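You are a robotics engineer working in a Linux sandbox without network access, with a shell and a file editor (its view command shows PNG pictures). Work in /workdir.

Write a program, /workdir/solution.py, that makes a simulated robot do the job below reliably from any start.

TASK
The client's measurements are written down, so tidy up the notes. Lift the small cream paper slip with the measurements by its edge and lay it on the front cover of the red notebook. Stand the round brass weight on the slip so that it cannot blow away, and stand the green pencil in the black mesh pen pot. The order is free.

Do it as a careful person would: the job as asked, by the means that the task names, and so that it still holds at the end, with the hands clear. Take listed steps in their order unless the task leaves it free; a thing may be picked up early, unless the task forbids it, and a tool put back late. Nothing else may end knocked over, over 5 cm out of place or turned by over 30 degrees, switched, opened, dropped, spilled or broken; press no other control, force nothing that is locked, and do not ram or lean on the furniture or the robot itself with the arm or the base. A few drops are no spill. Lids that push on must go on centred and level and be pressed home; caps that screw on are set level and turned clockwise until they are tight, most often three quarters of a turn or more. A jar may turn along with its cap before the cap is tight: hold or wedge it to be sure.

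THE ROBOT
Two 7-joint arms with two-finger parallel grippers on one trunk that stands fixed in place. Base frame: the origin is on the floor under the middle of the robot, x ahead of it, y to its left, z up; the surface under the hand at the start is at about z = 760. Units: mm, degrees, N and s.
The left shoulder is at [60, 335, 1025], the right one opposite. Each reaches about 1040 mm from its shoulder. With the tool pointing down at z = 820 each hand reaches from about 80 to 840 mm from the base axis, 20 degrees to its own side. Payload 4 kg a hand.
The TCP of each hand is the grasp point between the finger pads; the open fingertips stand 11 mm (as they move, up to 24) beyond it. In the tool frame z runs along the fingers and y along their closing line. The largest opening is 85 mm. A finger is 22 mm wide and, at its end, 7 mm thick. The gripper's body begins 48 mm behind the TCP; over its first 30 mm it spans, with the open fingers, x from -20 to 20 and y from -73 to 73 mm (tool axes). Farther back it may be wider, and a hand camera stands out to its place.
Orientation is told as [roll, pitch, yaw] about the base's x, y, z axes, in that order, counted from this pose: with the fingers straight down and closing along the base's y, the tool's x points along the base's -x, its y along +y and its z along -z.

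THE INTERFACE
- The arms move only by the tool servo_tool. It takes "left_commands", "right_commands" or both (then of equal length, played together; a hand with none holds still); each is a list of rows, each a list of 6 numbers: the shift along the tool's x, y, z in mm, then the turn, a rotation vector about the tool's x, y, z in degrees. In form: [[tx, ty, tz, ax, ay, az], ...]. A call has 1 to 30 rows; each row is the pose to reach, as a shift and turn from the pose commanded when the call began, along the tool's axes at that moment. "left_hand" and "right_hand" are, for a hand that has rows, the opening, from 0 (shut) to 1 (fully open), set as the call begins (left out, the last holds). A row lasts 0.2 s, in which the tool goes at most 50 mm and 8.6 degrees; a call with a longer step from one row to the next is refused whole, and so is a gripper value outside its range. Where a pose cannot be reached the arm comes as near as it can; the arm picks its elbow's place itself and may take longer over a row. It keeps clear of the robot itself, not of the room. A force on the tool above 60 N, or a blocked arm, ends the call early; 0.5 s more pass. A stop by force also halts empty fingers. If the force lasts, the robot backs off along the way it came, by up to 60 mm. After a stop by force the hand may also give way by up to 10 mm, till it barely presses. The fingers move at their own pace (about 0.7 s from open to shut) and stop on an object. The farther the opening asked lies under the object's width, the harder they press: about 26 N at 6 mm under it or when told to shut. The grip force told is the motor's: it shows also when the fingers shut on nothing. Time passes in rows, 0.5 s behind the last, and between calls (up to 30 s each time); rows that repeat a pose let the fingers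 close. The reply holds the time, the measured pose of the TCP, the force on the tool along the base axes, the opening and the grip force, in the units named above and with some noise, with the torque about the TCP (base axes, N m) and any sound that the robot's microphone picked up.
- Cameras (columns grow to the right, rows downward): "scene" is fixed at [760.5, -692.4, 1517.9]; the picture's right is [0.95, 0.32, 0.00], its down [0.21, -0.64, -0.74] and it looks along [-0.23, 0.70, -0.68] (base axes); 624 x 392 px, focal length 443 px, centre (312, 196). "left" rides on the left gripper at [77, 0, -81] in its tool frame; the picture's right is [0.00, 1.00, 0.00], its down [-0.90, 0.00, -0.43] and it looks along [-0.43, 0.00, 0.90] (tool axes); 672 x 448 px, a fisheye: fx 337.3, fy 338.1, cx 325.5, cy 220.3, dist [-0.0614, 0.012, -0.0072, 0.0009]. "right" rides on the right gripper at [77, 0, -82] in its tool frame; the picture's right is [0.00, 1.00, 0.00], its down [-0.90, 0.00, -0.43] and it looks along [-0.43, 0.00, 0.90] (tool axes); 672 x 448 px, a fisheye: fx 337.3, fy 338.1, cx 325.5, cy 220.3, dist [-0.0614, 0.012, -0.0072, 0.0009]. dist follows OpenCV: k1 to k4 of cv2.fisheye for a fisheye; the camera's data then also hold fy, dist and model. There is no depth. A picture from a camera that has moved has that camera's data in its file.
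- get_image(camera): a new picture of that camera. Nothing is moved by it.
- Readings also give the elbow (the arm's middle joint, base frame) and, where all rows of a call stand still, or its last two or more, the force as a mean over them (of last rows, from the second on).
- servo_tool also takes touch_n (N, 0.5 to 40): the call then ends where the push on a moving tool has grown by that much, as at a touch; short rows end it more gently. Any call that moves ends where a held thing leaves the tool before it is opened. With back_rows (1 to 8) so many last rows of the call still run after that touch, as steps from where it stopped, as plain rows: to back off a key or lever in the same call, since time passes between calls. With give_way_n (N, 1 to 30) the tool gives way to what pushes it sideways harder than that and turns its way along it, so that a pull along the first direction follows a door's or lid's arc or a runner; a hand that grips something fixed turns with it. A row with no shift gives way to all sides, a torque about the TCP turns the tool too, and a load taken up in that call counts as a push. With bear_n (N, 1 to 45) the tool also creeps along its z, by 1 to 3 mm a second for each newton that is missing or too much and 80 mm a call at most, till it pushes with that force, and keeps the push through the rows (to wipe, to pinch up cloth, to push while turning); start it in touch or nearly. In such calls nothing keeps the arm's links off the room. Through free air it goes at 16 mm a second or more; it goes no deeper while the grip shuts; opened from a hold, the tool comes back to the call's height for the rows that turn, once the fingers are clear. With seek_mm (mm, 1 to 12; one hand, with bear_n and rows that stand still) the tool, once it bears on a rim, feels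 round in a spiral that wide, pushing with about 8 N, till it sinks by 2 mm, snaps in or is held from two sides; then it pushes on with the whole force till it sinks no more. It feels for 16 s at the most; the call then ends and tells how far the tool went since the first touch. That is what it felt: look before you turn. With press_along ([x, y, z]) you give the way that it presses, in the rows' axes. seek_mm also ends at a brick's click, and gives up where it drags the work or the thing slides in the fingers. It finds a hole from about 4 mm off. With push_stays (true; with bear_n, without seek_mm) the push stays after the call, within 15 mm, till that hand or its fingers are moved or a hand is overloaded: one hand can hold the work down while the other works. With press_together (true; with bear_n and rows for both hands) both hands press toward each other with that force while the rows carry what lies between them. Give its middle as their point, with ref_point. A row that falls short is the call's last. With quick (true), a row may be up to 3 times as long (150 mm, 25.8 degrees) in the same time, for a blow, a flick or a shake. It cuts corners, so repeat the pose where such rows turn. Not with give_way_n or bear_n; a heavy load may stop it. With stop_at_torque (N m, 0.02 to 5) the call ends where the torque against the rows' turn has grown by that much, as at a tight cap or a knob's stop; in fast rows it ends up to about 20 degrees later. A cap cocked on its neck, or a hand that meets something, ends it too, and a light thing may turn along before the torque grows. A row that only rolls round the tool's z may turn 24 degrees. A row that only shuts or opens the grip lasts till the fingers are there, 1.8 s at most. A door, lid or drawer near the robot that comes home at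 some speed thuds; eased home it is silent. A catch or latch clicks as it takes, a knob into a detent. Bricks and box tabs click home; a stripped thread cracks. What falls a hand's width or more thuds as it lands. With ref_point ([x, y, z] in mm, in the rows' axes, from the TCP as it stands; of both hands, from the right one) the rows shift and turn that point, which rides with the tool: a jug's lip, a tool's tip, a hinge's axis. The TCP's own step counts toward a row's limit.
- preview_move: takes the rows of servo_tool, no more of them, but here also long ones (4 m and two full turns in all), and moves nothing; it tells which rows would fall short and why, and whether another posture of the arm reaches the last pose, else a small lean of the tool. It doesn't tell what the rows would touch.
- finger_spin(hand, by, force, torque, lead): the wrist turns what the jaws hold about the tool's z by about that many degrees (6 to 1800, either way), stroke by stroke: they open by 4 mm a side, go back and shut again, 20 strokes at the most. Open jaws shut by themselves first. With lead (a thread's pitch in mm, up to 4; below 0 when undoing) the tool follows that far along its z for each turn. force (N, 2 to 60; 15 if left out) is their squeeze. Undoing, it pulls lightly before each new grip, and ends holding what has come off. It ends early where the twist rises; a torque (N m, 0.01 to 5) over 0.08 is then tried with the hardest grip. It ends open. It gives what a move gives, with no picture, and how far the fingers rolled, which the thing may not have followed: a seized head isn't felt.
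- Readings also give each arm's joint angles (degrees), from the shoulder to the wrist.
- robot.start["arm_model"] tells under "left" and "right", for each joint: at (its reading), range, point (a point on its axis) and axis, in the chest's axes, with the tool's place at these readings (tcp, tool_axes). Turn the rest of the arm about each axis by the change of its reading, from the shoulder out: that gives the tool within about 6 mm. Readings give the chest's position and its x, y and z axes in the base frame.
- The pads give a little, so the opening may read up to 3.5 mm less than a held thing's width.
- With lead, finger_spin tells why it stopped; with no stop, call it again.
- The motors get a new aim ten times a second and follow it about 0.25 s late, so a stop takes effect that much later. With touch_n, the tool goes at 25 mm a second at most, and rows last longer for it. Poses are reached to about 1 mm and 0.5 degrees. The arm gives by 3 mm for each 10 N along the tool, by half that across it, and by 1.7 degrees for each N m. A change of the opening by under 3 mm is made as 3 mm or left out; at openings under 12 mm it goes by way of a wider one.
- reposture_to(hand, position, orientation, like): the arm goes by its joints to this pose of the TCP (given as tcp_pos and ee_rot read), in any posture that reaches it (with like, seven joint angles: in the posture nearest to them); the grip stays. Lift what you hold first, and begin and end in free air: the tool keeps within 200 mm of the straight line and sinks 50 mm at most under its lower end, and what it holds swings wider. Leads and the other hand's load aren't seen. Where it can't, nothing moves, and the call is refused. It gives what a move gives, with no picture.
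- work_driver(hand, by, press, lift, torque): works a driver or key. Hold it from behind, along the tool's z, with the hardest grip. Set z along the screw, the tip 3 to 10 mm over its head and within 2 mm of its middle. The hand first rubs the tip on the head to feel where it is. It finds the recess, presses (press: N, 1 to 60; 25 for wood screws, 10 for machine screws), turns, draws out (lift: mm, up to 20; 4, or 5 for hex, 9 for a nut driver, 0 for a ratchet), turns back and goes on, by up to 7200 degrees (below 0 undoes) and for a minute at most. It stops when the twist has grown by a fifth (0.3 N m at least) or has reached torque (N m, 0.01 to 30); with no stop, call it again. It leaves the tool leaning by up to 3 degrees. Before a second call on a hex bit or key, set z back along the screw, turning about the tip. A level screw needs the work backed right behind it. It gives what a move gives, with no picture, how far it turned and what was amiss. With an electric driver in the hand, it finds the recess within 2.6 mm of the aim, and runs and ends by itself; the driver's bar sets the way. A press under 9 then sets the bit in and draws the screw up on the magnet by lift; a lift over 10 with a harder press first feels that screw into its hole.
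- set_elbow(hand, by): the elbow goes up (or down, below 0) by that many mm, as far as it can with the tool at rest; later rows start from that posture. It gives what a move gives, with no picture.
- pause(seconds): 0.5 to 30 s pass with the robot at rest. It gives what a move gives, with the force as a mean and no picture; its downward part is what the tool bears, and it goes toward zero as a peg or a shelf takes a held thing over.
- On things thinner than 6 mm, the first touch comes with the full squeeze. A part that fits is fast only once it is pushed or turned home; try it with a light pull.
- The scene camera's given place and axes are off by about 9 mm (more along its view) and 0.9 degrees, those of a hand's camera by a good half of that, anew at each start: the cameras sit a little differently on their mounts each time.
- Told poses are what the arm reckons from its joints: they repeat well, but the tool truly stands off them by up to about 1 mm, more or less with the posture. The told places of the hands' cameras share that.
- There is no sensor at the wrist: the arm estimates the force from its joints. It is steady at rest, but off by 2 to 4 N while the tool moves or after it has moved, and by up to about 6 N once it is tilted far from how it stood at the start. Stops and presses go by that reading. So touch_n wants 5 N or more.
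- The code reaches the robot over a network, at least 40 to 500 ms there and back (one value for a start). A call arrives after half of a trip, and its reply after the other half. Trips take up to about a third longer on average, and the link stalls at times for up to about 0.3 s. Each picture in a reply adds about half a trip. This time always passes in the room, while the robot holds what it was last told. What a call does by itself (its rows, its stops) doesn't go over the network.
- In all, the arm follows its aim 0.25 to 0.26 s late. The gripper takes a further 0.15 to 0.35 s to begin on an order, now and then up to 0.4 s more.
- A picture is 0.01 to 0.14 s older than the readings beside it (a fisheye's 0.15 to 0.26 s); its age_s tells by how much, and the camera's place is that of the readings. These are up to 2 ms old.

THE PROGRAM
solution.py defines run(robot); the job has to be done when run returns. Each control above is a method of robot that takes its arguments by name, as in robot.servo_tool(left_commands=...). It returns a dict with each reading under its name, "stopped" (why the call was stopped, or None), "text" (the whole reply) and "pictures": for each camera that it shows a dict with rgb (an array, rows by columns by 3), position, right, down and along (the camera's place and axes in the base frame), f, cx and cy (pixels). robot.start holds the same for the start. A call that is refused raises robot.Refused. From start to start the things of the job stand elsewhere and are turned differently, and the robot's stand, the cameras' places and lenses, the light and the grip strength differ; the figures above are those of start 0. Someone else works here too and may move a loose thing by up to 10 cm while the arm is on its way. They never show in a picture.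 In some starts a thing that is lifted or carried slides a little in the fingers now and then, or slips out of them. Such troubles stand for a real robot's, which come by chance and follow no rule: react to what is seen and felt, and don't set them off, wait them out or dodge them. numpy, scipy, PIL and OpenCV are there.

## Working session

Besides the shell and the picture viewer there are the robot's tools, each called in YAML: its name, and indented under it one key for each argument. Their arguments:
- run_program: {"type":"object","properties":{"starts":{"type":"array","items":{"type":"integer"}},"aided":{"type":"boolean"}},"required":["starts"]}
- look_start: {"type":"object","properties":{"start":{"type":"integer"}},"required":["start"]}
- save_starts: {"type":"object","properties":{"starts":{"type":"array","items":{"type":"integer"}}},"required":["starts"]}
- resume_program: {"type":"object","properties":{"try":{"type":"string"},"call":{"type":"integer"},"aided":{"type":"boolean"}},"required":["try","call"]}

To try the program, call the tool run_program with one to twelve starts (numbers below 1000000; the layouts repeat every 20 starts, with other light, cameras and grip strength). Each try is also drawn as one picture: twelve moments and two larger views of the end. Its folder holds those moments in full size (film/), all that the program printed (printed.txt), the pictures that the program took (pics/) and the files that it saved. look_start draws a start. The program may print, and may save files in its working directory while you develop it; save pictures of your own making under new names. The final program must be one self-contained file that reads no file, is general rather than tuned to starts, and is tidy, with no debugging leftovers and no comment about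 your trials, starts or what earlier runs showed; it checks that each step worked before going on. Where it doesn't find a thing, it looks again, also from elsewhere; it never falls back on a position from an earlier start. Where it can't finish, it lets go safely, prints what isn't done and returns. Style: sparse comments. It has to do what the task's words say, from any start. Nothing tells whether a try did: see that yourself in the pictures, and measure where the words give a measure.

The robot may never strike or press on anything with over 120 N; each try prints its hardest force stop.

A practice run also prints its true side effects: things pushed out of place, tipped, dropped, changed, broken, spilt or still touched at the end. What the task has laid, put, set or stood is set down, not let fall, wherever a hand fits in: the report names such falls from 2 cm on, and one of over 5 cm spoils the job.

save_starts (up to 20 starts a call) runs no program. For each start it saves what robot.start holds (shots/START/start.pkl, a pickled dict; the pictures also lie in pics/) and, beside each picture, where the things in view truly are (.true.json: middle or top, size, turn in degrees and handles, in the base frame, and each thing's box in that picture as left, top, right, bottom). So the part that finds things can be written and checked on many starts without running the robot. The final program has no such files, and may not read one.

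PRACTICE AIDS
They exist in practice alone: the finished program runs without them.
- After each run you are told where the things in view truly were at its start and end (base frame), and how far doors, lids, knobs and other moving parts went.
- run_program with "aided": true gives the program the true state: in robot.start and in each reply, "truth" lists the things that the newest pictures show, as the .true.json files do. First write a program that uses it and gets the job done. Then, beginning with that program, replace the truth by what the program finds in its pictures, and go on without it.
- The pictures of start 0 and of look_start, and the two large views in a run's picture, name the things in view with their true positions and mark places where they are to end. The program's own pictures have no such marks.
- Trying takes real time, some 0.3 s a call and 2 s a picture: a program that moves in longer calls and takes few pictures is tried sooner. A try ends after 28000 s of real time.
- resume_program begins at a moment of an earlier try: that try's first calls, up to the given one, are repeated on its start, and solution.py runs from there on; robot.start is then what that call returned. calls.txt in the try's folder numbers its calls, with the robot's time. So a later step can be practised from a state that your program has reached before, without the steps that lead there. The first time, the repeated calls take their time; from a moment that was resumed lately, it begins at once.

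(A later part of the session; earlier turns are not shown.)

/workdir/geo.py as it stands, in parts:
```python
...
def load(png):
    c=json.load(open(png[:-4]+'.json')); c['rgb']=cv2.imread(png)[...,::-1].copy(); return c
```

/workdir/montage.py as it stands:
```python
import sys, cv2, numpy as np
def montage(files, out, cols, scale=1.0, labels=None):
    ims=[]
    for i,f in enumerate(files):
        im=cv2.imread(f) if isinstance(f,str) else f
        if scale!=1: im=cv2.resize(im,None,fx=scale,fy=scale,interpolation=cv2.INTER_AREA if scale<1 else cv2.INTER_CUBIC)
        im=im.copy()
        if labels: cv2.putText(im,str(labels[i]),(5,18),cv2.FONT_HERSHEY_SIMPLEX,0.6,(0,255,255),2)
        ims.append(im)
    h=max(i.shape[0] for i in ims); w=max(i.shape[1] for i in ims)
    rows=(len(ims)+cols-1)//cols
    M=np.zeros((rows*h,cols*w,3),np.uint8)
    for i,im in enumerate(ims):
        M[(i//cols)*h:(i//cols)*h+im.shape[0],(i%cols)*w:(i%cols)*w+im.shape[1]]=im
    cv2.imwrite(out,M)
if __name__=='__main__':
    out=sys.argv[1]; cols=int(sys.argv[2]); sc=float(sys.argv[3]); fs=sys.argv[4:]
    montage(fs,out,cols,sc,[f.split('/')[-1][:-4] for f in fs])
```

View /workdir/tmp/top.png

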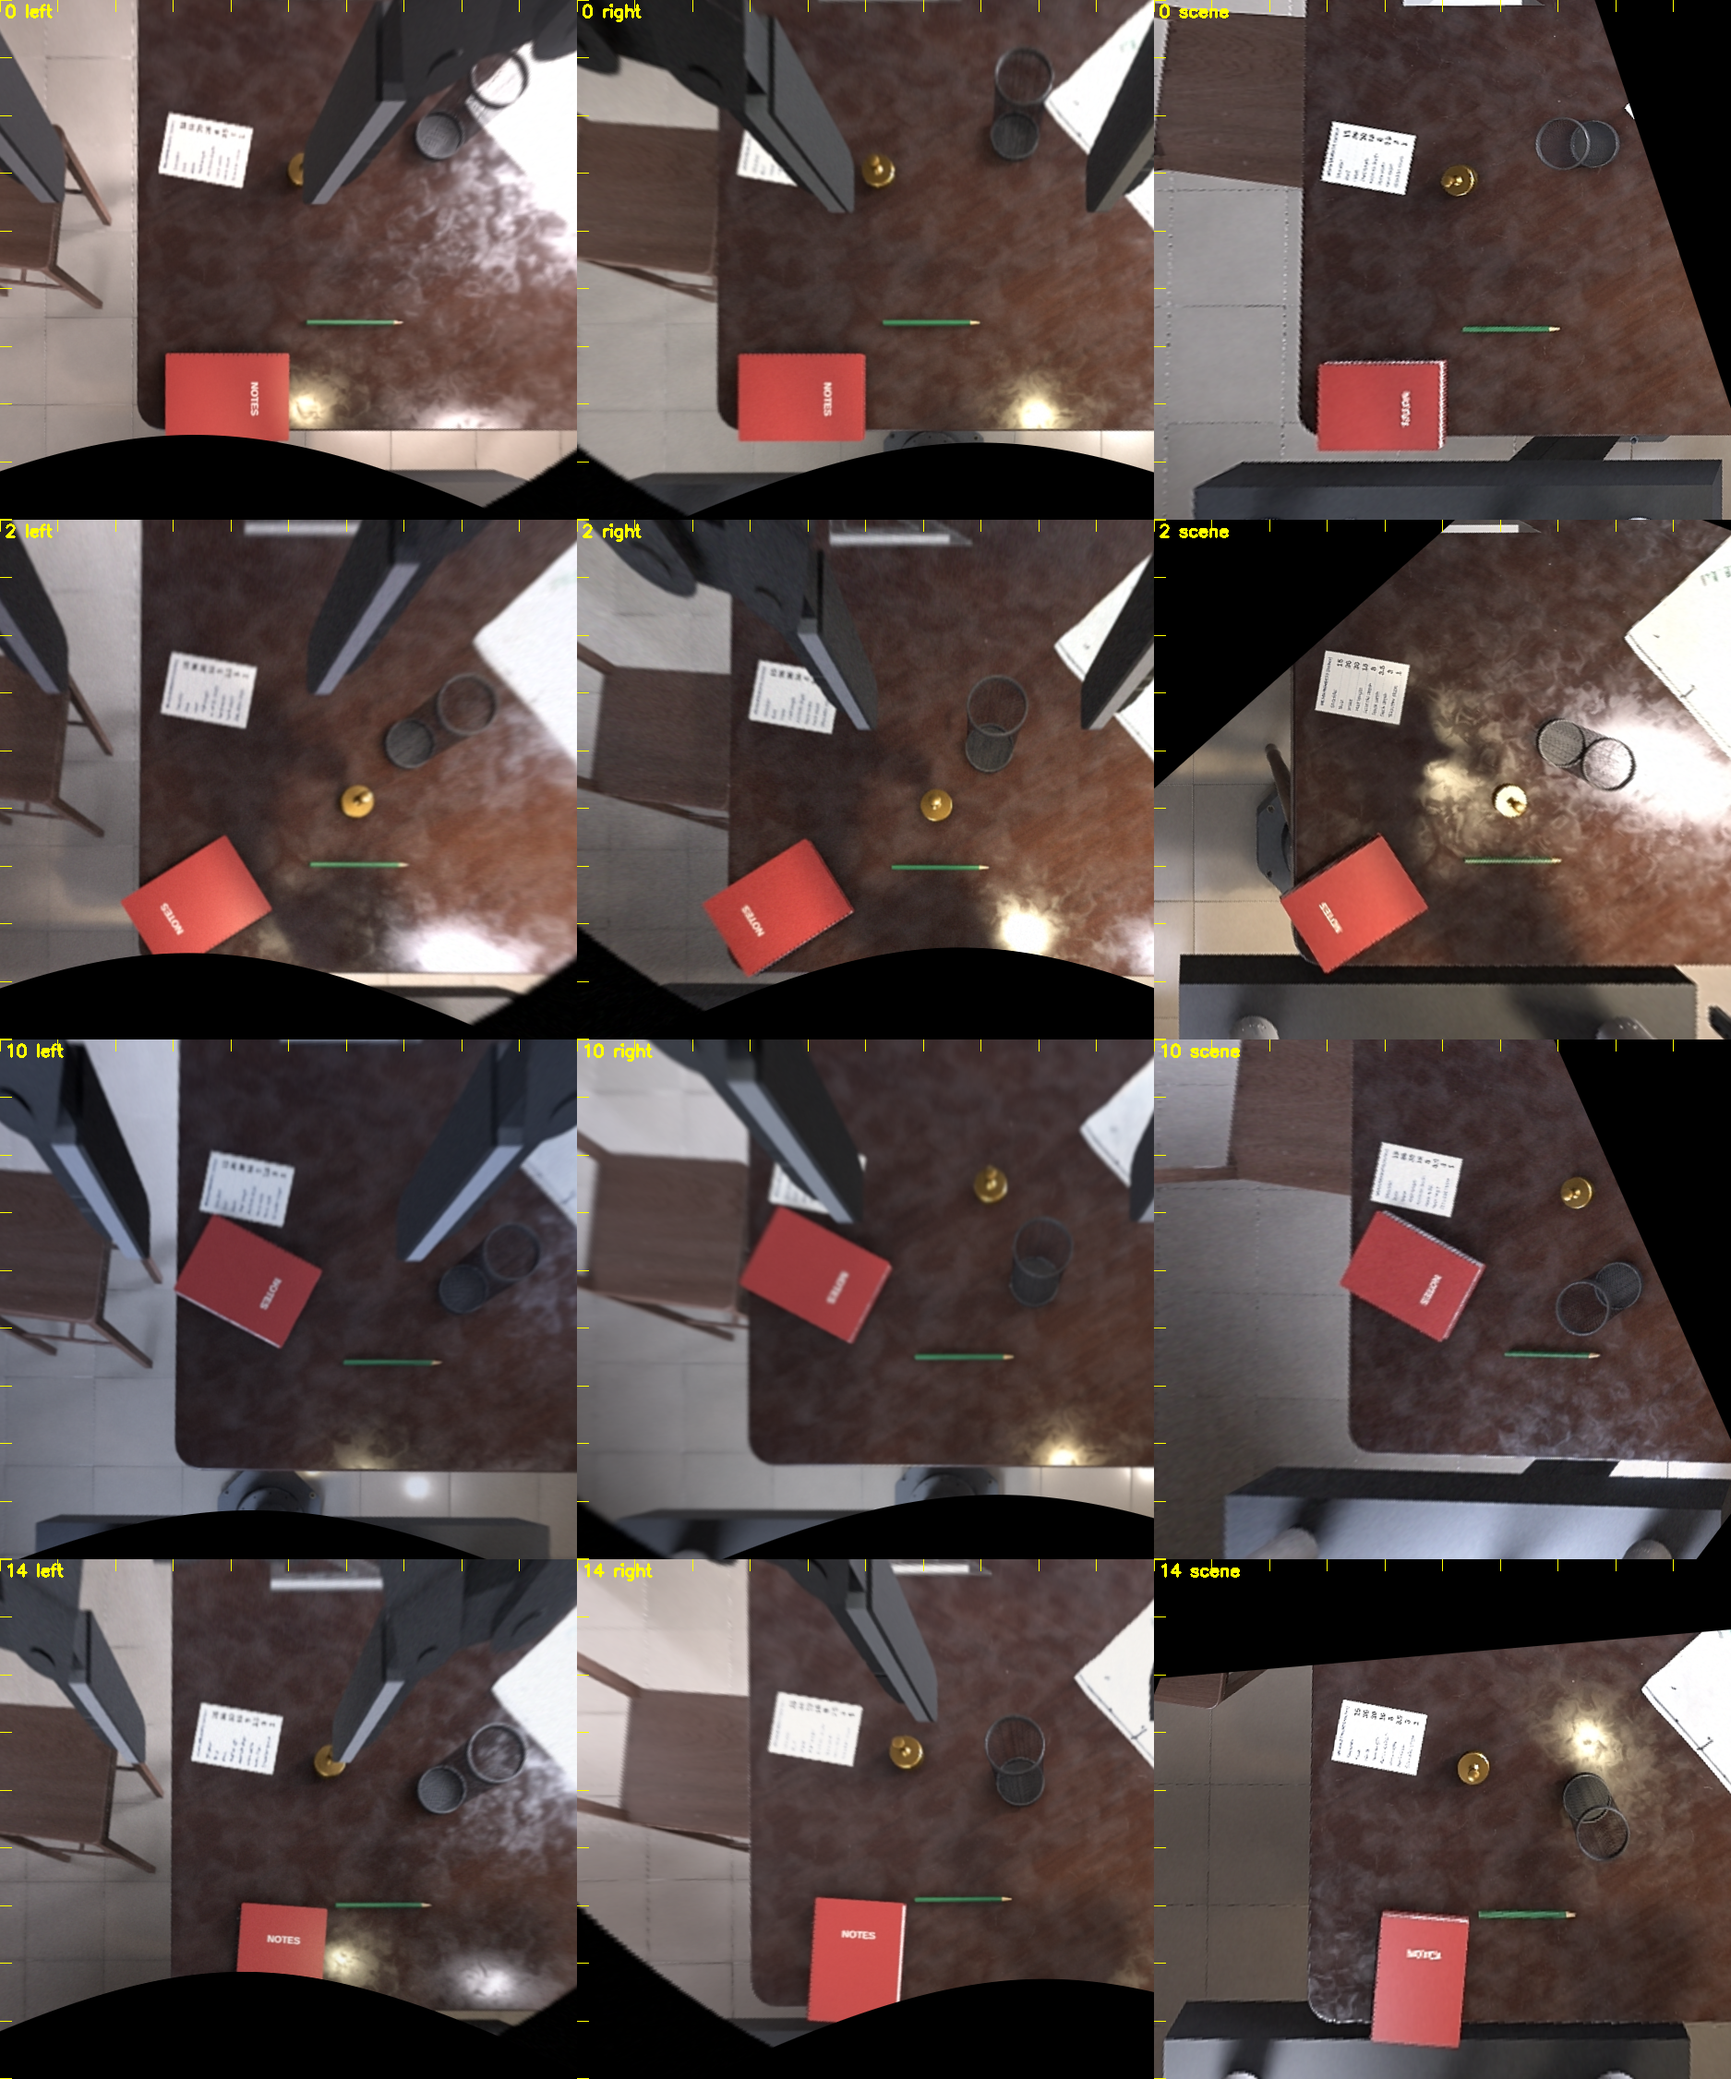

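```bash
cd /workdir; cat > lib0.py <<'E'
import numpy as np, cv2, time
from scipy.spatial.transform import Rotation as Rot, Slerp
R0=np.diag([-1.,1.,-1.])
def rpy2R(e): return Rot.from_euler('xyz',e,degrees=True).as_matrix()@R0
def R2rpy(R): return Rot.from_matrix(R@R0).as_euler('xyz',degrees=True)
def axes(z,y):
    z=np.array(z,float); z/=np.linalg.norm(z); y=np.array(y,float); y-=z*(y@z); y/=np.linalg.norm(y)
    return np.column_stack([np.cross(y,z),y,z])
def ang(Ra,Rb): return np.degrees(Rot.from_matrix(Ra.T@Rb).magnitude())
class Arm:
    def __init__(s,robot,name):
        s.r=robot; s.n=name; s.take(robot.start); s.cp,s.cR=s.p.copy(),s.R.copy()
    def take(s,o):
        s.o=o; s.p=np.array(o[s.n+'_tcp_pos'],float); s.R=rpy2R(o[s.n+'_ee_rot'])
        s.w=o[s.n+'_gripper_width']; s.f=np.array(o[s.n+'_ft_force']); s.q=np.array(o[s.n+'_joint angles'])
    def show(s,tag=''):
        o=s.o; print(f"{tag} t={o['t']} p={s.p} rot={o[s.n+'_ee_rot']} w={s.w} ff={o[s.n+'_finger_force']} f={s.f} q={s.q} stop={o['stopped']} pics={list(o.get('pictures',{}))}")
    def go(s,p=None,R=None,grip=None,step=40,turn=8,hold=0,**kw):
        p=s.cp if p is None else np.array(p,float); R=s.cR if R is None else R
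        n=max(1,int(np.ceil(max(np.linalg.norm(p-s.cp)/step,ang(s.cR,R)/turn))))
        sl=Slerp([0,1],Rot.from_matrix([s.cR,R]))
        path=[(s.cp+(p-s.cp)*k/n,sl(k/n).as_matrix()) for k in range(1,n+1)]+[(p,R)]*hold
        return s.play(path,grip,**kw)
    def play(s,path,grip=None,**kw):
        for i in range(0,len(path),30):
            part=path[i:i+30]
            rows=[[*map(float,s.cR.T@(a-s.cp)),*map(float,Rot.from_matrix(s.cR.T@B).as_rotvec(degrees=True))] for a,B in part]
            a={s.n+'_commands':rows,**kw}
            if grip is not None: a[s.n+'_hand']=float(grip)
            o=s.r.servo_tool(**a); s.take(o)
            s.cp,s.cR=part[-1][0].copy(),part[-1][1].copy()
            if o['stopped'] or np.linalg.norm(s.cp-s.p)>4 or 'bear_n' in kw:
                s.cp,s.cR=s.p.copy(),s.R.copy()
                if o['stopped']: break
        return o
    def repost(s,p,R,like=None):
        a=dict(hand=s.n,position=[float(v) for v in p],orientation=[float(v) for v in R2rpy(R)])
        if like is not None: a['like']=[float(v) for v in like]
        o=s.r.reposture_to(**a); s.take(o); s.cp,s.cR=s.p.copy(),s.R.copy(); return o
def truth(o,name):
    for t in o.get('truth',[]):
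        if t['name']==name: return t
E
cat > e1.py <<'E'
def run(robot):
    L=Arm(robot,'left')
    print(robot.start.keys()); print(robot.start['truth'])
    c=np.array(truth(robot.start,'measurement slip')['centre'])
    o=L.go([c[0]+20,c[1],900],hold=2); L.show('above'); print(o['text']); print(o.keys())
    o=robot.get_image(camera='left'); print(o['text']); print(o.keys())
    L.go([c[0],c[1]-20,810],grip=0,hold=4); L.show('shut')
    robot.get_image(camera='left')
    o=L.go([c[0],c[1]-20,770],step=3,touch_n=5); L.show('touch'); print(o['text'])
    robot.get_image(camera='left')
    o=L.go(L.cp+[0,70,0],step=6,bear_n=4); L.show('drag'); print(o['text'])
    o=robot.get_image(camera='left'); print(truth(o,'measurement slip'))
    L.go(L.cp+[0,0,60],step=10,hold=2); L.show('up')
    o=robot.get_image(camera='left'); print(truth(o,'measurement slip'))
    o=robot.get_image(camera='scene'); print(truth(o,'measurement slip'))
E
cat lib0.py e1.py > solution.py
```

```text
(no output)
```

run_program:
  starts: [0]
  aided: true

```text
start 0: the program ran to its end; ended at 17 s after 11 calls; force stops 0; side effects: none; picture: runs/002_start0/film.png
truly, at the start (base frame, mm): measurement slip middle [750.0, 140.0, 760.0], its own corners [[685.0, 76.0, 760.0], [789.0, 58.0, 760.0], [815.0, 204.0, 760.0], [711.0, 222.0, 760.0]], 100% lying open; notebook middle [324.0, 103.0, 766.0], turned 180.0 degrees; pattern weight middle [711.0, -27.0, 777.0], turned -44.0 degrees; pencil middle [450.0, -121.0, 763.0], turned -90.0 degrees; pen pot middle [773.0, -263.0, 809.0], turned 95.0 degrees
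truly, at the end (base frame, mm): measurement slip middle [750.0, 210.0, 760.0], its own corners [[685.0, 147.0, 760.0], [788.0, 128.0, 760.0], [814.0, 274.0, 760.0], [711.0, 292.0, 759.0]], 100% lying open; notebook middle [324.0, 103.0, 766.0], turned 180.0 degrees; pattern weight middle [711.0, -27.0, 777.0], turned -44.0 degrees; pencil middle [450.0, -121.0, 763.0], turned -90.0 degrees; pen pot middle [773.0, -263.0, 809.0], turned 95.0 degrees; set square middle [1092.0, -45.0, 761.0], turned -90.0 degrees

right_torque: [0.07, -0.07, 0.03]
right_gripper_width: 85.2
right_finger_force: 0.1
right_joint angles: [-16.7, 13.8, -49.0, 79.0, 10.4, 91.7, 148.9]
right_elbow: [150.2, -365.0, 1434.0]
left joints allow a turn about the tool's z of: [20.0, -340.0]
chest position: [0.1, -0.0, 1024.9]
chest axes: [[1.0, 0.0, 0.0], [0.0, 1.0, 0.0], [0.0, 0.0, 1.0]]
stopped in row 11 (left hand): the force on the tool changed by as much as was asked; the commanded pose now lies on the row's line, as far along as the tool got
drag t=13.5 p=[750.7 189.1 784.7] rot=[-0.1, -0.5, 0.0] w=0.0 ff=21.1 f=[-1.6 -1.3  3.6] q=[  6.1  72.  -23.   32.4  22.4  77.4 161.5] stop=None pics=[]
t: 13.5
left_tcp_pos: [750.7, 189.1, 784.7]
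left_ee_rot: [-0.1, -0.5, 0.0]
left_ft_force: [-1.6, -1.3, 3.6]
left_torque: [0.07, -0.49, 0.14]
left_gripper_width: 0.0
left_finger_force: 21.1
left_joint angles: [6.1, 72.0, -23.0, 32.4, 22.4, 77.4, 161.5]
left_elbow: [458.0, 293.1, 1157.0]
right_tcp_pos: [415.5, -197.0, 1135.8]
right_ee_rot: [0.0, 0.0, 0.0]
right_ft_force: [0.0, -0.4, 1.5]
right_torque: [0.05, -0.06, 0.04]
right_gripper_width: 85.2
right_finger_force: 0.1
right_joint angles: [-16.7, 13.8, -49.0, 79.0, 10.4, 91.7, 148.9]
right_elbow: [150.2, -365.0, 1434.0]
left joints allow a turn about the tool's z of: [20.0, -350.0]
chest position: [-0.0, -0.1, 1024.9]
chest axes: [[1.0, 0.0, 0.0001], [0.0, 1.0, 0.0001], [-0.0001, -0.0001, 1.0]]
{'name': 'measurement slip', 'centre': [750.0, 209.0, 760.0], 'corners': [[815.0, 273.0, 760.0], [712.0, 291.0, 760.0], [686.0, 146.0, 760.0], [789.0, 127.0, 760.0]], 'top_z': 760.0, 'own_corners': [[686.0, 146.0, 760.0], [789.0, 127.0, 760.0], [815.0, 273.0, 760.0], [712.0, 291.0, 760.0]], 'lies_open': 1.0}
up t=16.2 p=[750.4 189.6 842.1] rot=[0.0, -0.4, 0.0] w=0.0 ff=21.0 f=[-1.3  0.6 -1.4] q=[  6.9  69.4 -23.2  27.3  21.8  84.9 162.7] stop=None pics=[]
{'name': 'measurement slip', 'centre': [750.0, 210.0, 760.0], 'corners': [[814.0, 274.0, 760.0], [711.0, 292.0, 759.0], [685.0, 147.0, 760.0], [788.0, 128.0, 760.0]], 'top_z': 760.0, 'own_corners': [[685.0, 147.0, 760.0], [788.0, 128.0, 760.0], [814.0, 274.0, 760.0], [711.0, 292.0, 759.0]], 'lies_open': 1.0}
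{'name': 'measurement slip', 'centre': [750.0, 210.0, 760.0], 'corners': [[814.0, 274.0, 760.0], [711.0, 292.0, 759.0], [685.0, 147.0, 760.0], [788.0, 128.0, 760.0]], 'top_z': 760.0, 'own_corners': [[685.0, 147.0, 760.0], [788.0, 128.0, 760.0], [814.0, 274.0, 760.0], [711.0, 292.0, 759.0]], 'lies_open': 1.0}
```

```bash
cd /workdir; ls runs/002_start0 runs/002_start0/pics; cat runs/002_start0/calls.txt; grep -v '^right\|^chest' runs/002_start0/printed.txt | cut -c1-400 | head -70; python3 montage.py tmp/m.png 3 1 runs/002_start0/pics/*[1-9]_*.png runs/002_start0/pics/*10_*.png
```

```text
runs/002_start0:
calls.txt
film
film.png
pics
printed.txt
solution.py

runs/002_start0/pics:
000_left.json
000_left.png
000_right.json
000_right.png
000_scene.json
000_scene.png
002_left.json
002_left.png
005_left.json
005_left.png
007_left.json
007_left.png
010_left.json
010_left.png
012_left.json
012_left.png
013_scene.json
013_scene.png
1 4.1 s servo_tool
2 4.3 s get_image
3 6.7 s servo_tool
4 6.9 s get_image
5 10.0 s servo_tool
6 10.2 s get_image
7 13.5 s servo_tool
8 13.7 s get_image
9 16.2 s servo_tool
10 16.4 s get_image
11 16.8 s get_image
dict_keys(['stopped', 'text', 't', 'left_tcp_pos', 'left_ee_rot', 'left_ft_force', 'left_torque', 'left_gripper_width', 'left_finger_force', 'left_joint angles', 'left_elbow', 'right_tcp_pos', 'right_ee_rot', 'right_ft_force', 'right_torque', 'right_gripper_width', 'right_finger_force', 'right_joint angles', 'right_elbow', 'chest position', 'chest axes', 'truth', 'pictures', 'arm_model'])
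[{'name': 'measurement slip', 'centre': [750.0, 140.0, 760.0], 'corners': [[815.0, 204.0, 760.0], [711.0, 222.0, 760.0], [685.0, 76.0, 760.0], [789.0, 58.0, 760.0]], 'top_z': 760.0, 'own_corners': [[685.0, 76.0, 760.0], [789.0, 58.0, 760.0], [815.0, 204.0, 760.0], [711.0, 222.0, 760.0]], 'lies_open': 1.0}, {'name': 'notebook', 'centre': [324.0, 103.0, 766.0], 'size': [155.0, 210.0, 13.0], 'yaw': 1
above t=4.1 p=[744.2 142.1 914.6] rot=[0.0, -0.4, -0.1] w=85.2 ff=0.0 f=[-2.   1.4 -0.6] q=[ 15.1  74.  -21.7   1.6  21.7 104.2 164.4] stop=None pics=[]
t: 4.1
left_tcp_pos: [744.2, 142.1, 914.6]
left_ee_rot: [0.0, -0.4, -0.1]
left_ft_force: [-2.0, 1.4, -0.6]
left_torque: [-0.17, -0.44, -0.02]
left_gripper_width: 85.2
left_finger_force: 0.0
left_joint angles: [15.1, 74.0, -21.7, 1.6, 21.7, 104.2, 164.4]
left_elbow: [451.1, 230.1, 1143.0]
left hand out of reach, approached as far as the arm can: row 11 (row 11: joint 4 at its end (1 is at the shoulder); short by 30.0 mm and 0.0 degrees)
left joints allow a turn about the tool's z of: [10.0, -340.0]
dict_keys(['stopped', 'text', 't', 'left_tcp_pos', 'left_ee_rot', 'left_ft_force', 'left_torque', 'left_gripper_width', 'left_finger_force', 'left_joint angles', 'left_elbow', 'left hand out of reach, approached as far as the arm can', 'right_tcp_pos', 'right_ee_rot', 'right_ft_force', 'right_torque', 'right_gripper_width', 'right_finger_force', 'right_joint angles', 'right_elbow', "left joints al
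taken
dict_keys(['stopped', 'text', 'taken', 'truth', 'pictures'])
shut t=6.7 p=[749.8 120.1 810.2] rot=[0.1, -0.4, 0.0] w=0.0 ff=20.8 f=[-1.8  1.1 -0.8] q=[ 14.   75.8 -22.7  18.   22.2  87.3 159.2] stop=None pics=[]
touch t=10.0 p=[750.4 119.7 784.5] rot=[0.1, -0.4, 0.0] w=0.0 ff=21.2 f=[-0.8  0.2  1.5] q=[ 13.7  76.9 -22.5  20.2  22.2  84.  158.6] stop=stopped in row 11 (left hand): the force on the tool changed by as much as was asked; the commanded pose now lies on the row's line, as far along as the tool got pics=[]
t: 10.0
left_tcp_pos: [750.4, 119.7, 784.5]
left_ee_rot: [0.1, -0.4, 0.0]
left_ft_force: [-0.8, 0.2, 1.5]
left_torque: [0.06, -0.12, 0.02]
left_gripper_width: 0.0
left_finger_force: 21.2
left_joint angles: [13.7, 76.9, -22.5, 20.2, 22.2, 84.0, 158.6]
left_elbow: [458.9, 239.0, 1123.0]
left joints allow a turn about the tool's z of: [20.0, -340.0]
stopped in row 11 (left hand): the force on the tool changed by as much as was asked; the commanded pose now lies on the row's line, as far along as the tool got
drag t=13.5 p=[750.7 189.1 784.7] rot=[-0.1, -0.5, 0.0] w=0.0 ff=21.1 f=[-1.6 -1.3  3.6] q=[  6.1  72.  -23.   32.4  22.4  77.4 161.5] stop=None pics=[]
t: 13.5
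left_tcp_pos: [750.7, 189.1, 784.7]
left_ee_rot: [-0.1, -0.5, 0.0]
left_ft_force: [-1.6, -1.3, 3.6]
left_torque: [0.07, -0.49, 0.14]
left_gripper_width: 0.0
left_finger_force: 21.1
left_joint angles: [6.1, 72.0, -23.0, 32.4, 22.4, 77.4, 161.5]
left_elbow: [458.0, 293.1, 1157.0]
left joints allow a turn about the tool's z of: [20.0, -350.0]
{'name': 'measurement slip', 'centre': [750.0, 209.0, 760.0], 'corners': [[815.0, 273.0, 760.0], [712.0, 291.0, 760.0], [686.0, 146.0, 760.0], [789.0, 127.0, 760.0]], 'top_z': 760.0, 'own_corners': [[686.0, 146.0, 760.0], [789.0, 127.0, 760.0], [815.0, 273.0, 760.0], [712.0, 291.0, 760.0]], 'lies_open': 1.0}
up t=16.2 p=[750.4 189.6 842.1] rot=[0.0, -0.4, 0.0] w=0.0 ff=21.0 f=[-1.3  0.6 -1.4] q=[  6.9  69.4 -23.2  27.3  21.8  84.9 162.7] stop=None pics=[]
{'name': 'measurement slip', 'centre': [750.0, 210.0, 760.0], 'corners': [[814.0, 274.0, 760.0], [711.0, 292.0, 759.0], [685.0, 147.0, 760.0], [788.0, 128.0, 760.0]], 'top_z': 760.0, 'own_corners': [[685.0, 147.0, 760.0], [788.0, 128.0, 760.0], [814.0, 274.0, 760.0], [711.0, 292.0, 759.0]], 'lies_open': 1.0}
{'name': 'measurement slip', 'centre': [750.0, 210.0, 760.0], 'corners': [[814.0, 274.0, 760.0], [711.0, 292.0, 759.0], [685.0, 147.0, 760.0], [788.0, 128.0, 760.0]], 'top_z': 760.0, 'own_corners': [[685.0, 147.0, 760.0], [788.0, 128.0, 760.0], [814.0, 274.0, 760.0], [711.0, 292.0, 759.0]], 'lies_open': 1.0}
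```

View /workdir/runs/002_start0/film.png

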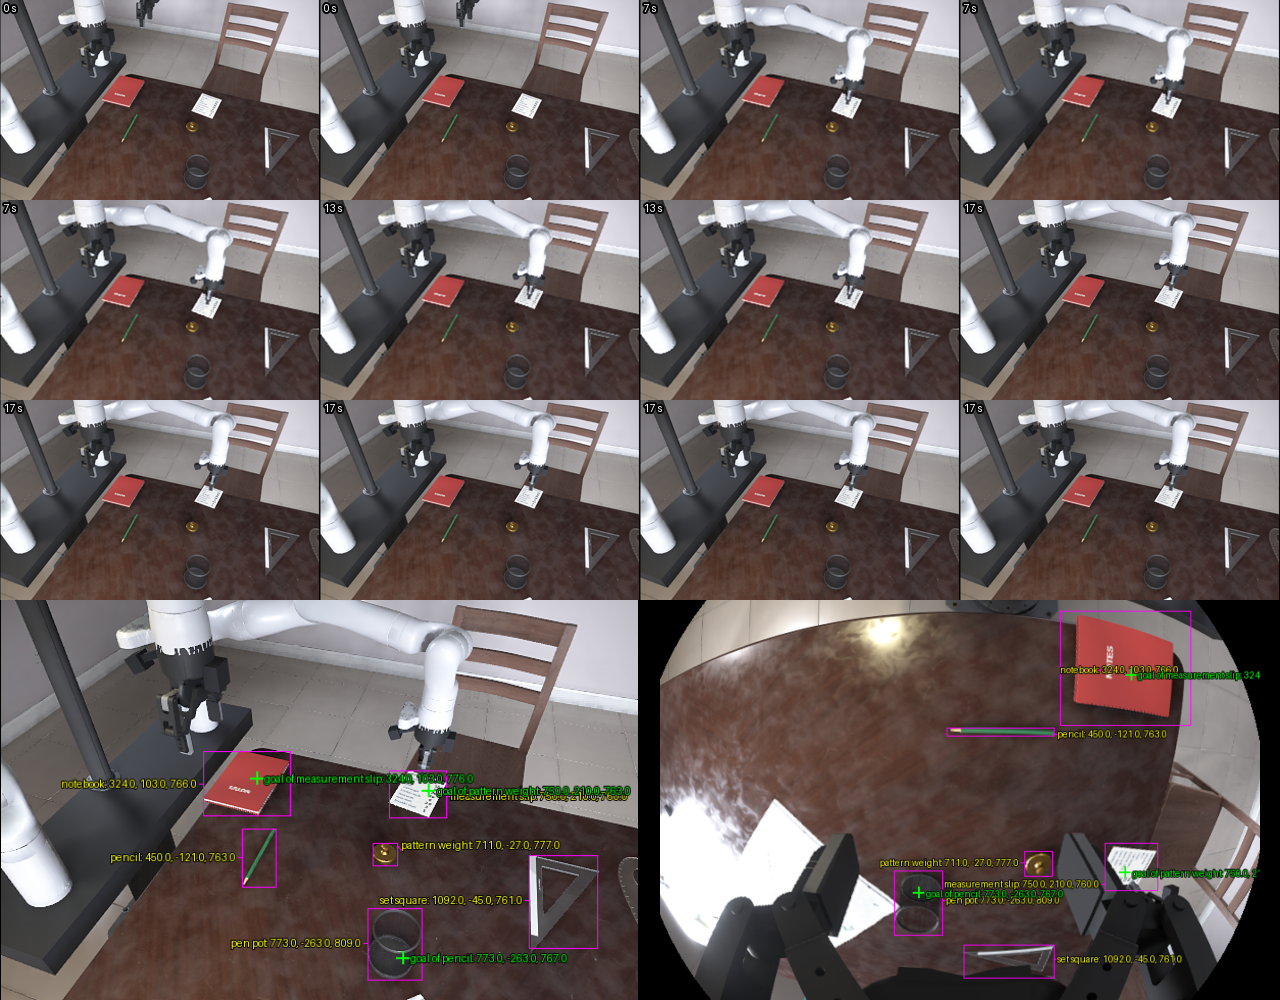

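View /workdir/tmp/m.png

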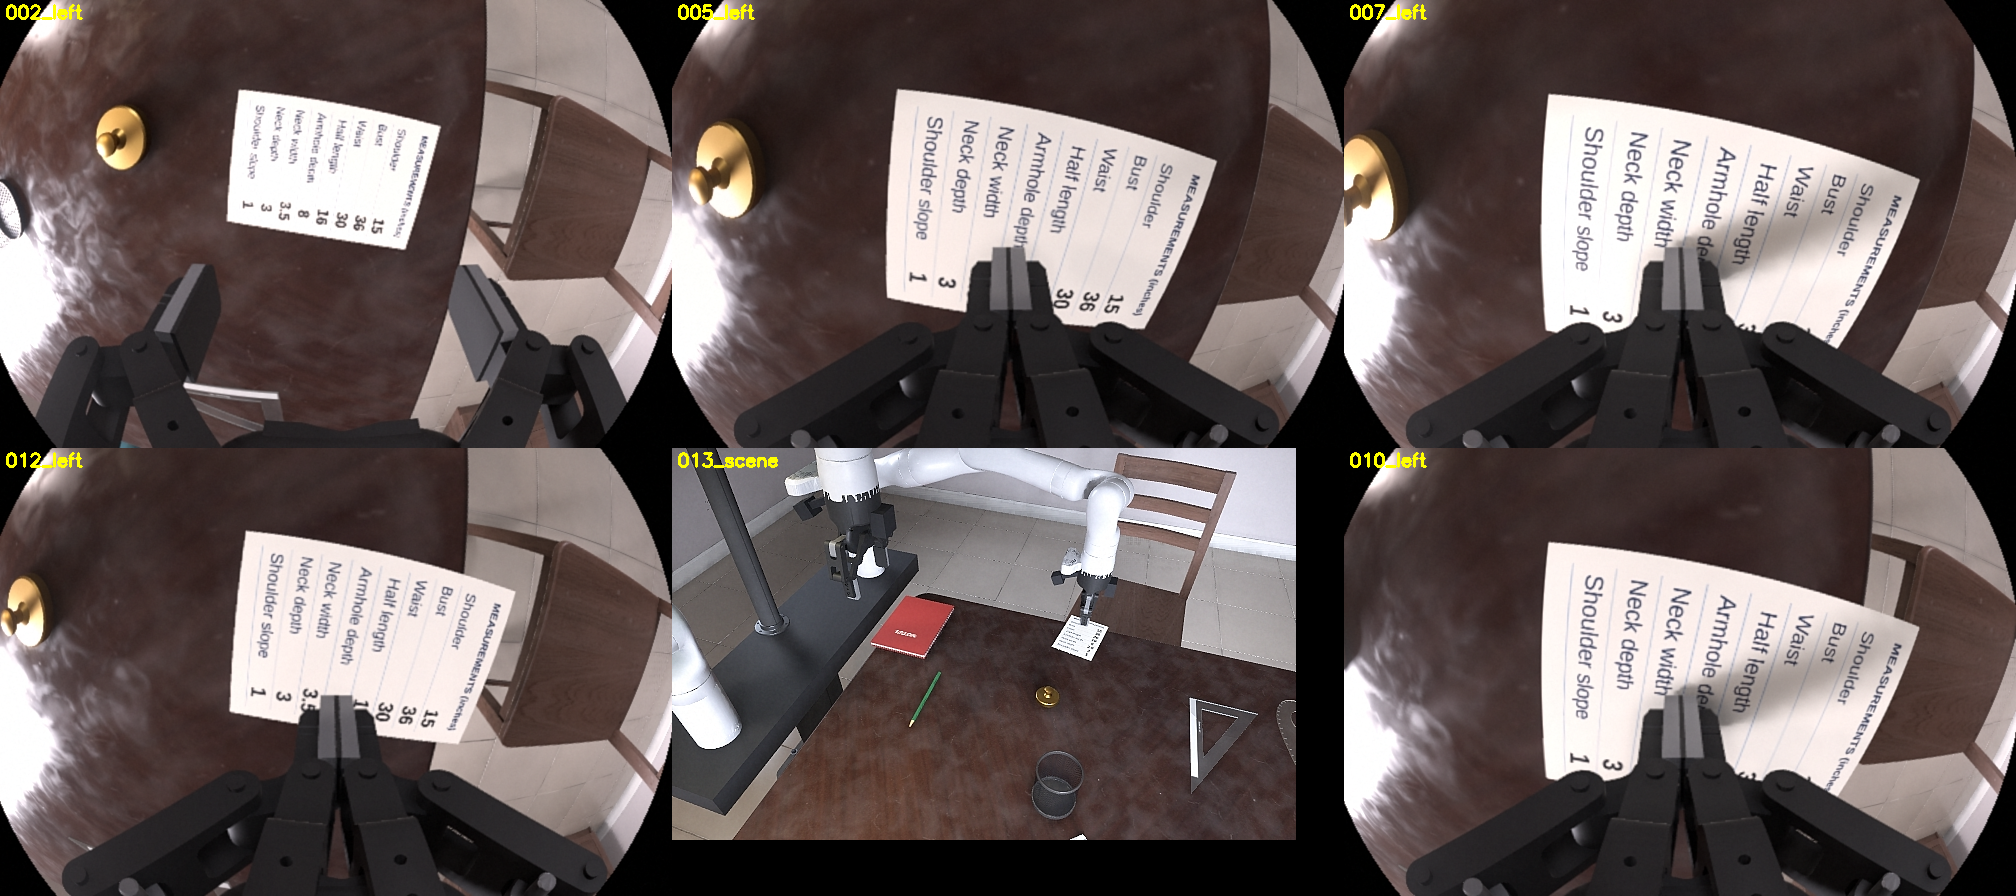

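```bash
cd /workdir; cat > kin0.py <<'E'
class Kin:
    def __init__(s,start,name):
        m=start['arm_model'][name]; C=np.array(start['chest axes'],float).T; o=np.array(start['chest position'],float)
        s.at=np.array(m['at']); s.lim=np.array(m['range'],float)
        s.pt=np.array(m['point'])@C.T+o; s.ax=np.array(m['axis'])@C.T; s.ax/=np.linalg.norm(s.ax,axis=1)[:,None]
        s.tcp=C@np.array(m['tcp'])+o; s.R=Rot.from_matrix(C@np.array(m['tool_axes']).T).as_matrix()
    def fk(s,q):
        q=np.atleast_2d(q); n=len(q); R=np.tile(np.eye(3),(n,1,1)); t=np.zeros((n,3)); P=[];A=[]
        for j in range(7):
            P.append(R@s.pt[j]+t); A.append(R@s.ax[j])
            Rj=Rot.from_rotvec(np.radians(q[:,j]-s.at[j])[:,None]*s.ax[j]).as_matrix()
            t=t+np.einsum('nij,nj->ni',R,s.pt[j]-Rj@s.pt[j]); R=R@Rj
        return R@s.tcp+t,R@s.R,np.stack(P,1),np.stack(A,1)
    def ik(s,p,R,seeds,it=60,margin=4):
        q=np.array(seeds,float)
        for _ in range(it):
            t,Q,P,A=s.fk(q)
            e=np.hstack([(p-t)/300,Rot.from_matrix(R@Q.transpose(0,2,1)).as_rotvec()])
            J=np.concatenate([np.cross(A,t[:,None]-P)/300,A],2).transpose(0,2,1)
            d=(J.transpose(0,2,1)@np.linalg.solve(J@J.transpose(0,2,1)+0.003*np.eye(6),e[...,None]))[...,0]
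            d*=np.minimum(1,0.4/(np.abs(d).max(1,keepdims=True)+1e-9))
            q=np.clip(q+np.degrees(d),s.lim[:,0]+margin,s.lim[:,1]-margin)
        t,Q,P,A=s.fk(q)
        ok=(np.linalg.norm(p-t,axis=1)<2)&(Rot.from_matrix(R@Q.transpose(0,2,1)).magnitude()<0.02)
        return q[ok],P[ok]
E
cat lib0.py kin0.py > libk.py
cat > t_ik.py <<'E'
from libk import *
import pickle
np.set_printoptions(precision=0,suppress=True,linewidth=160)
d=pickle.load(open('shots/0/start.pkl','rb')); K=Kin(d,'left')
print(K.fk([6.1,72.,-23.,32.4,22.4,77.4,161.5])[0])
rng=np.random.default_rng(0)
def seeds(n=60):
    q=np.tile([0,45,0,70,0,60,0.],(n,1))+rng.uniform(-1,1,(n,7))*[70,35,80,30,120,40,170]; return q
def pose(head,tilt,sgn):
    h=np.radians(head);t=np.radians(tilt)
    z=np.array([np.cos(h)*np.cos(t),np.sin(h)*np.cos(t),-np.sin(t)]); return axes(z,[0,0,sgn])
def show(p,R,tag):
    q,P=K.ik(np.array(p,float),R,seeds())
    g=(P[:,3,2]>950)
    q,P=q[g],P[g]
    if not len(q): print(tag,'none'); return
    m=np.minimum(q-K.lim[:,0],K.lim[:,1]-q).min(1); i=np.argmax(m-0.1*np.abs(q[:,2]))
    print(tag,len(q),q[i],'elbow',P[i,3],'wrist',P[i,5])
for head in (-90,-75,-60,-45):
  for tilt in (0,15):
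    for sg in (1,-1): show([750,340,760],pose(head,tilt,sg),f'grasp {head} {tilt} {sg}')
for c in ([300,17],[310,200],[450,110],[590,80]):
  for head in range(-180,91,30):
    h=np.radians(head); show([c[0]-75*np.cos(h),c[1]-75*np.sin(h),795],pose(head,40,1),f'lay {c} {head}')
E
python3 t_ik.py
cat > e2.py <<'E'
def run(robot):
    L=Arm(robot,'left'); Rr=Arm(robot,'right')
    Rr.repost([520,-130,1120],axes([0.43*0,0.9,0.43],[1,0,0])); Rr.show('r')
    L.go([520,200,1000],hold=2)
    for yaw in (0,-45,-90,-180):
        for g in (1,0):
            L.go(R=rpy2R([0,0,yaw]),grip=g,hold=4); L.show('l')
            robot.get_image(camera='right')
    robot.get_image(camera='scene')
    print(robot.preview_move(left_commands=[[0,0,50,0,0,0],[500,0,50,0,0,0],[900,0,50,0,0,0]]))
E
sed -i 's/Rr.repost(\[520,-130,1120\],axes(\[0.43\*0,0.9,0.43\],\[1,0,0\]))/Rr.repost([520,-60,1020],axes([0,0.9,0.43],[-1,0,0]))/' e2.py
cat libk.py e2.py > solution.py
```

```text
[[751. 189. 785.]]
grasp -90 0 1 none
grasp -90 0 -1 none
grasp -90 15 1 none
grasp -90 15 -1 none
grasp -75 0 1 none
grasp -75 0 -1 none
grasp -75 15 1 41 [-30.  92. -16.  32. -56.  86.  33.] elbow [ 422.  544. 1010.] wrist [673. 629. 840.]
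grasp -75 15 -1 32 [ -29.   92.  -12.   32.  -60.   87. -146.] elbow [ 425.  539. 1012.] wrist [673. 629. 840.]
grasp -60 0 1 33 [-31.  92.  -8.  53. -84.  84.  54.] elbow [ 418.  552. 1013.] wrist [595. 608. 760.]
grasp -60 0 -1 21 [ -32.   92.  -11.   53.  -82.   83. -126.] elbow [ 414.  557. 1012.] wrist [595. 608. 760.]
grasp -60 15 1 35 [-30.  81.  -7.  62. -77.  72.  51.] elbow [ 418.  542. 1090.] wrist [600. 599. 840.]
grasp -60 15 -1 35 [ -32.   82.  -12.   62.  -73.   69. -129.] elbow [ 411.  554. 1087.] wrist [600. 599. 840.]
grasp -45 0 1 29 [-34.  87. -15.  75. -96.  73.  74.] elbow [ 403.  572. 1047.] wrist [531. 559. 760.]
grasp -45 0 -1 31 [ -30.   86.   -7.   75. -103.   79. -107.] elbow [ 421.  544. 1054.] wrist [531. 559. 760.]
grasp -45 15 1 38 [ -27.   76.   -4.   82. -100.   66.   68.] elbow [ 420.  521. 1130.] wrist [538. 551. 840.]
grasp -45 15 -1 32 [-26.  76.  -2.  82.  78. -67.  68.] elbow [ 423.  514. 1130.] wrist [539. 551. 840.]
lay [300, 17] -180 46 [ 23.  68. -14.  61. -12.  95.  60.] elbow [ 421.  180. 1182.] wrist [612.  17. 994.]
lay [300, 17] -150 49 [ -4.  65. -38.  87.  -6.  67.  39.] elbow [ 438.  361. 1208.] wrist [570. 173. 994.]
lay [300, 17] -120 47 [  5.  50.  -2. 116. -56.  56.  73.] elbow [ 379.  309. 1298.] wrist [456. 287. 994.]
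lay [300, 17] -90 none
lay [300, 17] -60 none
lay [300, 17] -30 none
lay [300, 17] 0 56 [ 94.  49. -12. 130.  78.  59.  90.] elbow [  46.   14. 1303.] wrist [-12.  17. 994.]
lay [300, 17] 30 49 [ 95.  53.   1. 102.  43.  66. 114.] elbow [  39.   -5. 1278.] wrist [  30. -139.  994.]
lay [300, 17] 60 38 [ 93.  64.  23.  75.  13.  82. 128.] elbow [  45.  -48. 1210.] wrist [ 144. -253.  994.]
lay [300, 17] 90 28 [ 71.  72.   6.  49.  12. 106. 112.] elbow [ 195.  -47. 1155.] wrist [ 300. -295.  994.]
lay [310, 200] -180 45 [12. 61. -1. 77. -9. 91. 81.] elbow [ 421.  257. 1229.] wrist [622. 200. 994.]
lay [310, 200] -150 48 [-15.  59. -21.  90.  -7.  77.  61.] elbow [ 405.  431. 1244.] wrist [580. 356. 994.]
lay [310, 200] -120 51 [-23.  51.  -5. 110. -30.  63.  73.] elbow [ 360.  461. 1290.] wrist [466. 470. 994.]
lay [310, 200] -90 50 [-38.  48.  -2. 133. 127. -49. -91.] elbow [ 303.  524. 1308.] wrist [310. 512. 994.]
lay [310, 200] -60 none
lay [310, 200] -30 none
lay [310, 200] 0 none
lay [310, 200] 30 56 [ 93.  48.  -2. 137.  60.  49.  84.] elbow [  51.   18. 1307.] wrist [ 40.  44. 994.]
lay [310, 200] 60 55 [ 78.  50.   2. 114.  35.  62. 104.] elbow [ 132.   16. 1295.] wrist [154. -70. 994.]
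lay [310, 200] 90 31 [ 76.  58.  25.  94.   6.  74. 123.] elbow [ 153.  -14. 1248.] wrist [ 310. -112.  994.]
lay [450, 110] -180 none
lay [450, 110] -150 48 [ -1.  73. -19.  51. -12.  97.  52.] elbow [ 461.  346. 1153.] wrist [720. 266. 994.]
lay [450, 110] -120 51 [-26.  67. -40.  83.  -7.  65.  33.] elbow [ 401.  507. 1196.] wrist [606. 380. 994.]
lay [450, 110] -90 50 [-13.  50.   0. 116. -66.  55.  73.] elbow [ 371.  408. 1298.] wrist [450. 422. 994.]
lay [450, 110] -60 none
lay [450, 110] -30 none
lay [450, 110] 0 none
lay [450, 110] 30 54 [ 72.  49.  -1. 117.  68.  55. 107.] elbow [ 165.   28. 1299.] wrist [180. -46. 994.]
lay [450, 110] 60 56 [ 72.  59.  14.  86.  31.  69. 128.] elbow [ 174.  -11. 1243.] wrist [ 294. -160.  994.]
lay [450, 110] 90 39 [ 62.  71.  21.  53.  12.  96. 130.] elbow [ 255.  -18. 1159.] wrist [ 450. -202.  994.]
lay [590, 80] -180 none
lay [590, 80] -150 none
lay [590, 80] -120 49 [-10.  77. -28.  41. -16.  89.  31.] elbow [ 463.  406. 1119.] wrist [746. 350. 994.]
lay [590, 80] -90 55 [ -9.  57.  -4.  88. -57.  60.  49.] elbow [ 410.  390. 1251.] wrist [590. 392. 994.]
lay [590, 80] -60 50 [  -6.   49.   -4.  121. -108.   43.   78.] elbow [ 374.  369. 1302.] wrist [434. 350. 994.]
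lay [590, 80] -30 53 [ 20.  48.   1. 139.  10. -57. -89.] elbow [ 356.  227. 1306.] wrist [320. 236. 994.]
lay [590, 80] 0 44 [ 47.  48.  -3. 129. -52. -49. -85.] elbow [ 278.  106. 1307.] wrist [278.  80. 994.]
lay [590, 80] 30 54 [ 56.  54.  -2.  99.  72.  55. 124.] elbow [ 253.   51. 1274.] wrist [320. -76. 994.]
lay [590, 80] 60 54 [ 55.  68.   2.  59.  43.  81. 138.] elbow [ 288.   13. 1183.] wrist [ 434. -190.  994.]
lay [590, 80] 90 none
```

run_program:
  starts: [0]

```text
start 0: the program crashed; ended at 0 s after 1 calls; force stops 0; side effects: none; picture: runs/003_start0/film.png
truly, at the start (base frame, mm): measurement slip middle [750.0, 140.0, 760.0], its own corners [[685.0, 76.0, 760.0], [789.0, 58.0, 760.0], [815.0, 204.0, 760.0], [711.0, 222.0, 760.0]], 100% lying open; notebook middle [324.0, 103.0, 766.0], turned 180.0 degrees; pattern weight middle [711.0, -27.0, 777.0], turned -44.0 degrees; pencil middle [450.0, -121.0, 763.0], turned -90.0 degrees; pen pot middle [773.0, -263.0, 809.0], turned 95.0 degrees
truly, at the end (base frame, mm): measurement slip middle [750.0, 140.0, 760.0], its own corners [[685.0, 76.0, 760.0], [789.0, 58.0, 760.0], [815.0, 204.0, 760.0], [711.0, 222.0, 760.0]], 100% lying open; notebook middle [324.0, 103.0, 766.0], turned 180.0 degrees; pattern weight middle [711.0, -27.0, 777.0], turned -44.0 degrees; pencil middle [450.0, -121.0, 763.0], turned -90.0 degrees; pen pot middle [773.0, -263.0, 809.0], turned 95.0 degrees
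Traceback (most recent call last):
  File "solution.py", line 70, in run
    Rr.repost([520,-60,1020],axes([0,0.9,0.43],[-1,0,0])); Rr.show('r')
    ~~~~~~~~~^^^^^^^^^^^^^^^^^^^^^^^^^^^^^^^^^^^^^^^^^^^^
  File "solution.py", line 39, in repost
    o=s.r.reposture_to(**a); s.take(o); s.cp,s.cR=s.p.copy(),s.R.copy(); return o
Refused: it found no way there; nothing moved
```

```bash
cd /workdir; cat > e2.py <<'E'
def run(robot):
    L=Arm(robot,'left'); Rr=Arm(robot,'right')
    L.go([560,200,950],hold=2)
    Rr.go([560,-60,1020],rpy2R([60,0,0]),hold=2); Rr.show('r')
    for yaw in (0,-45,-90,-180):
        for g in (1,0):
            L.go(R=rpy2R([0,0,yaw]),grip=g,hold=4); L.show('l')
            robot.get_image(camera='right')
    robot.get_image(camera='scene')
    print(robot.preview_move(left_commands=[[0,0,50,0,0,0],[500,0,50,0,0,0],[900,0,50,0,0,0]]))
    print(robot.preview_move(left_commands=[[0,0,50,0,0,0]]))
E
cat libk.py e2.py > solution.py
```

```text
(no output)
```

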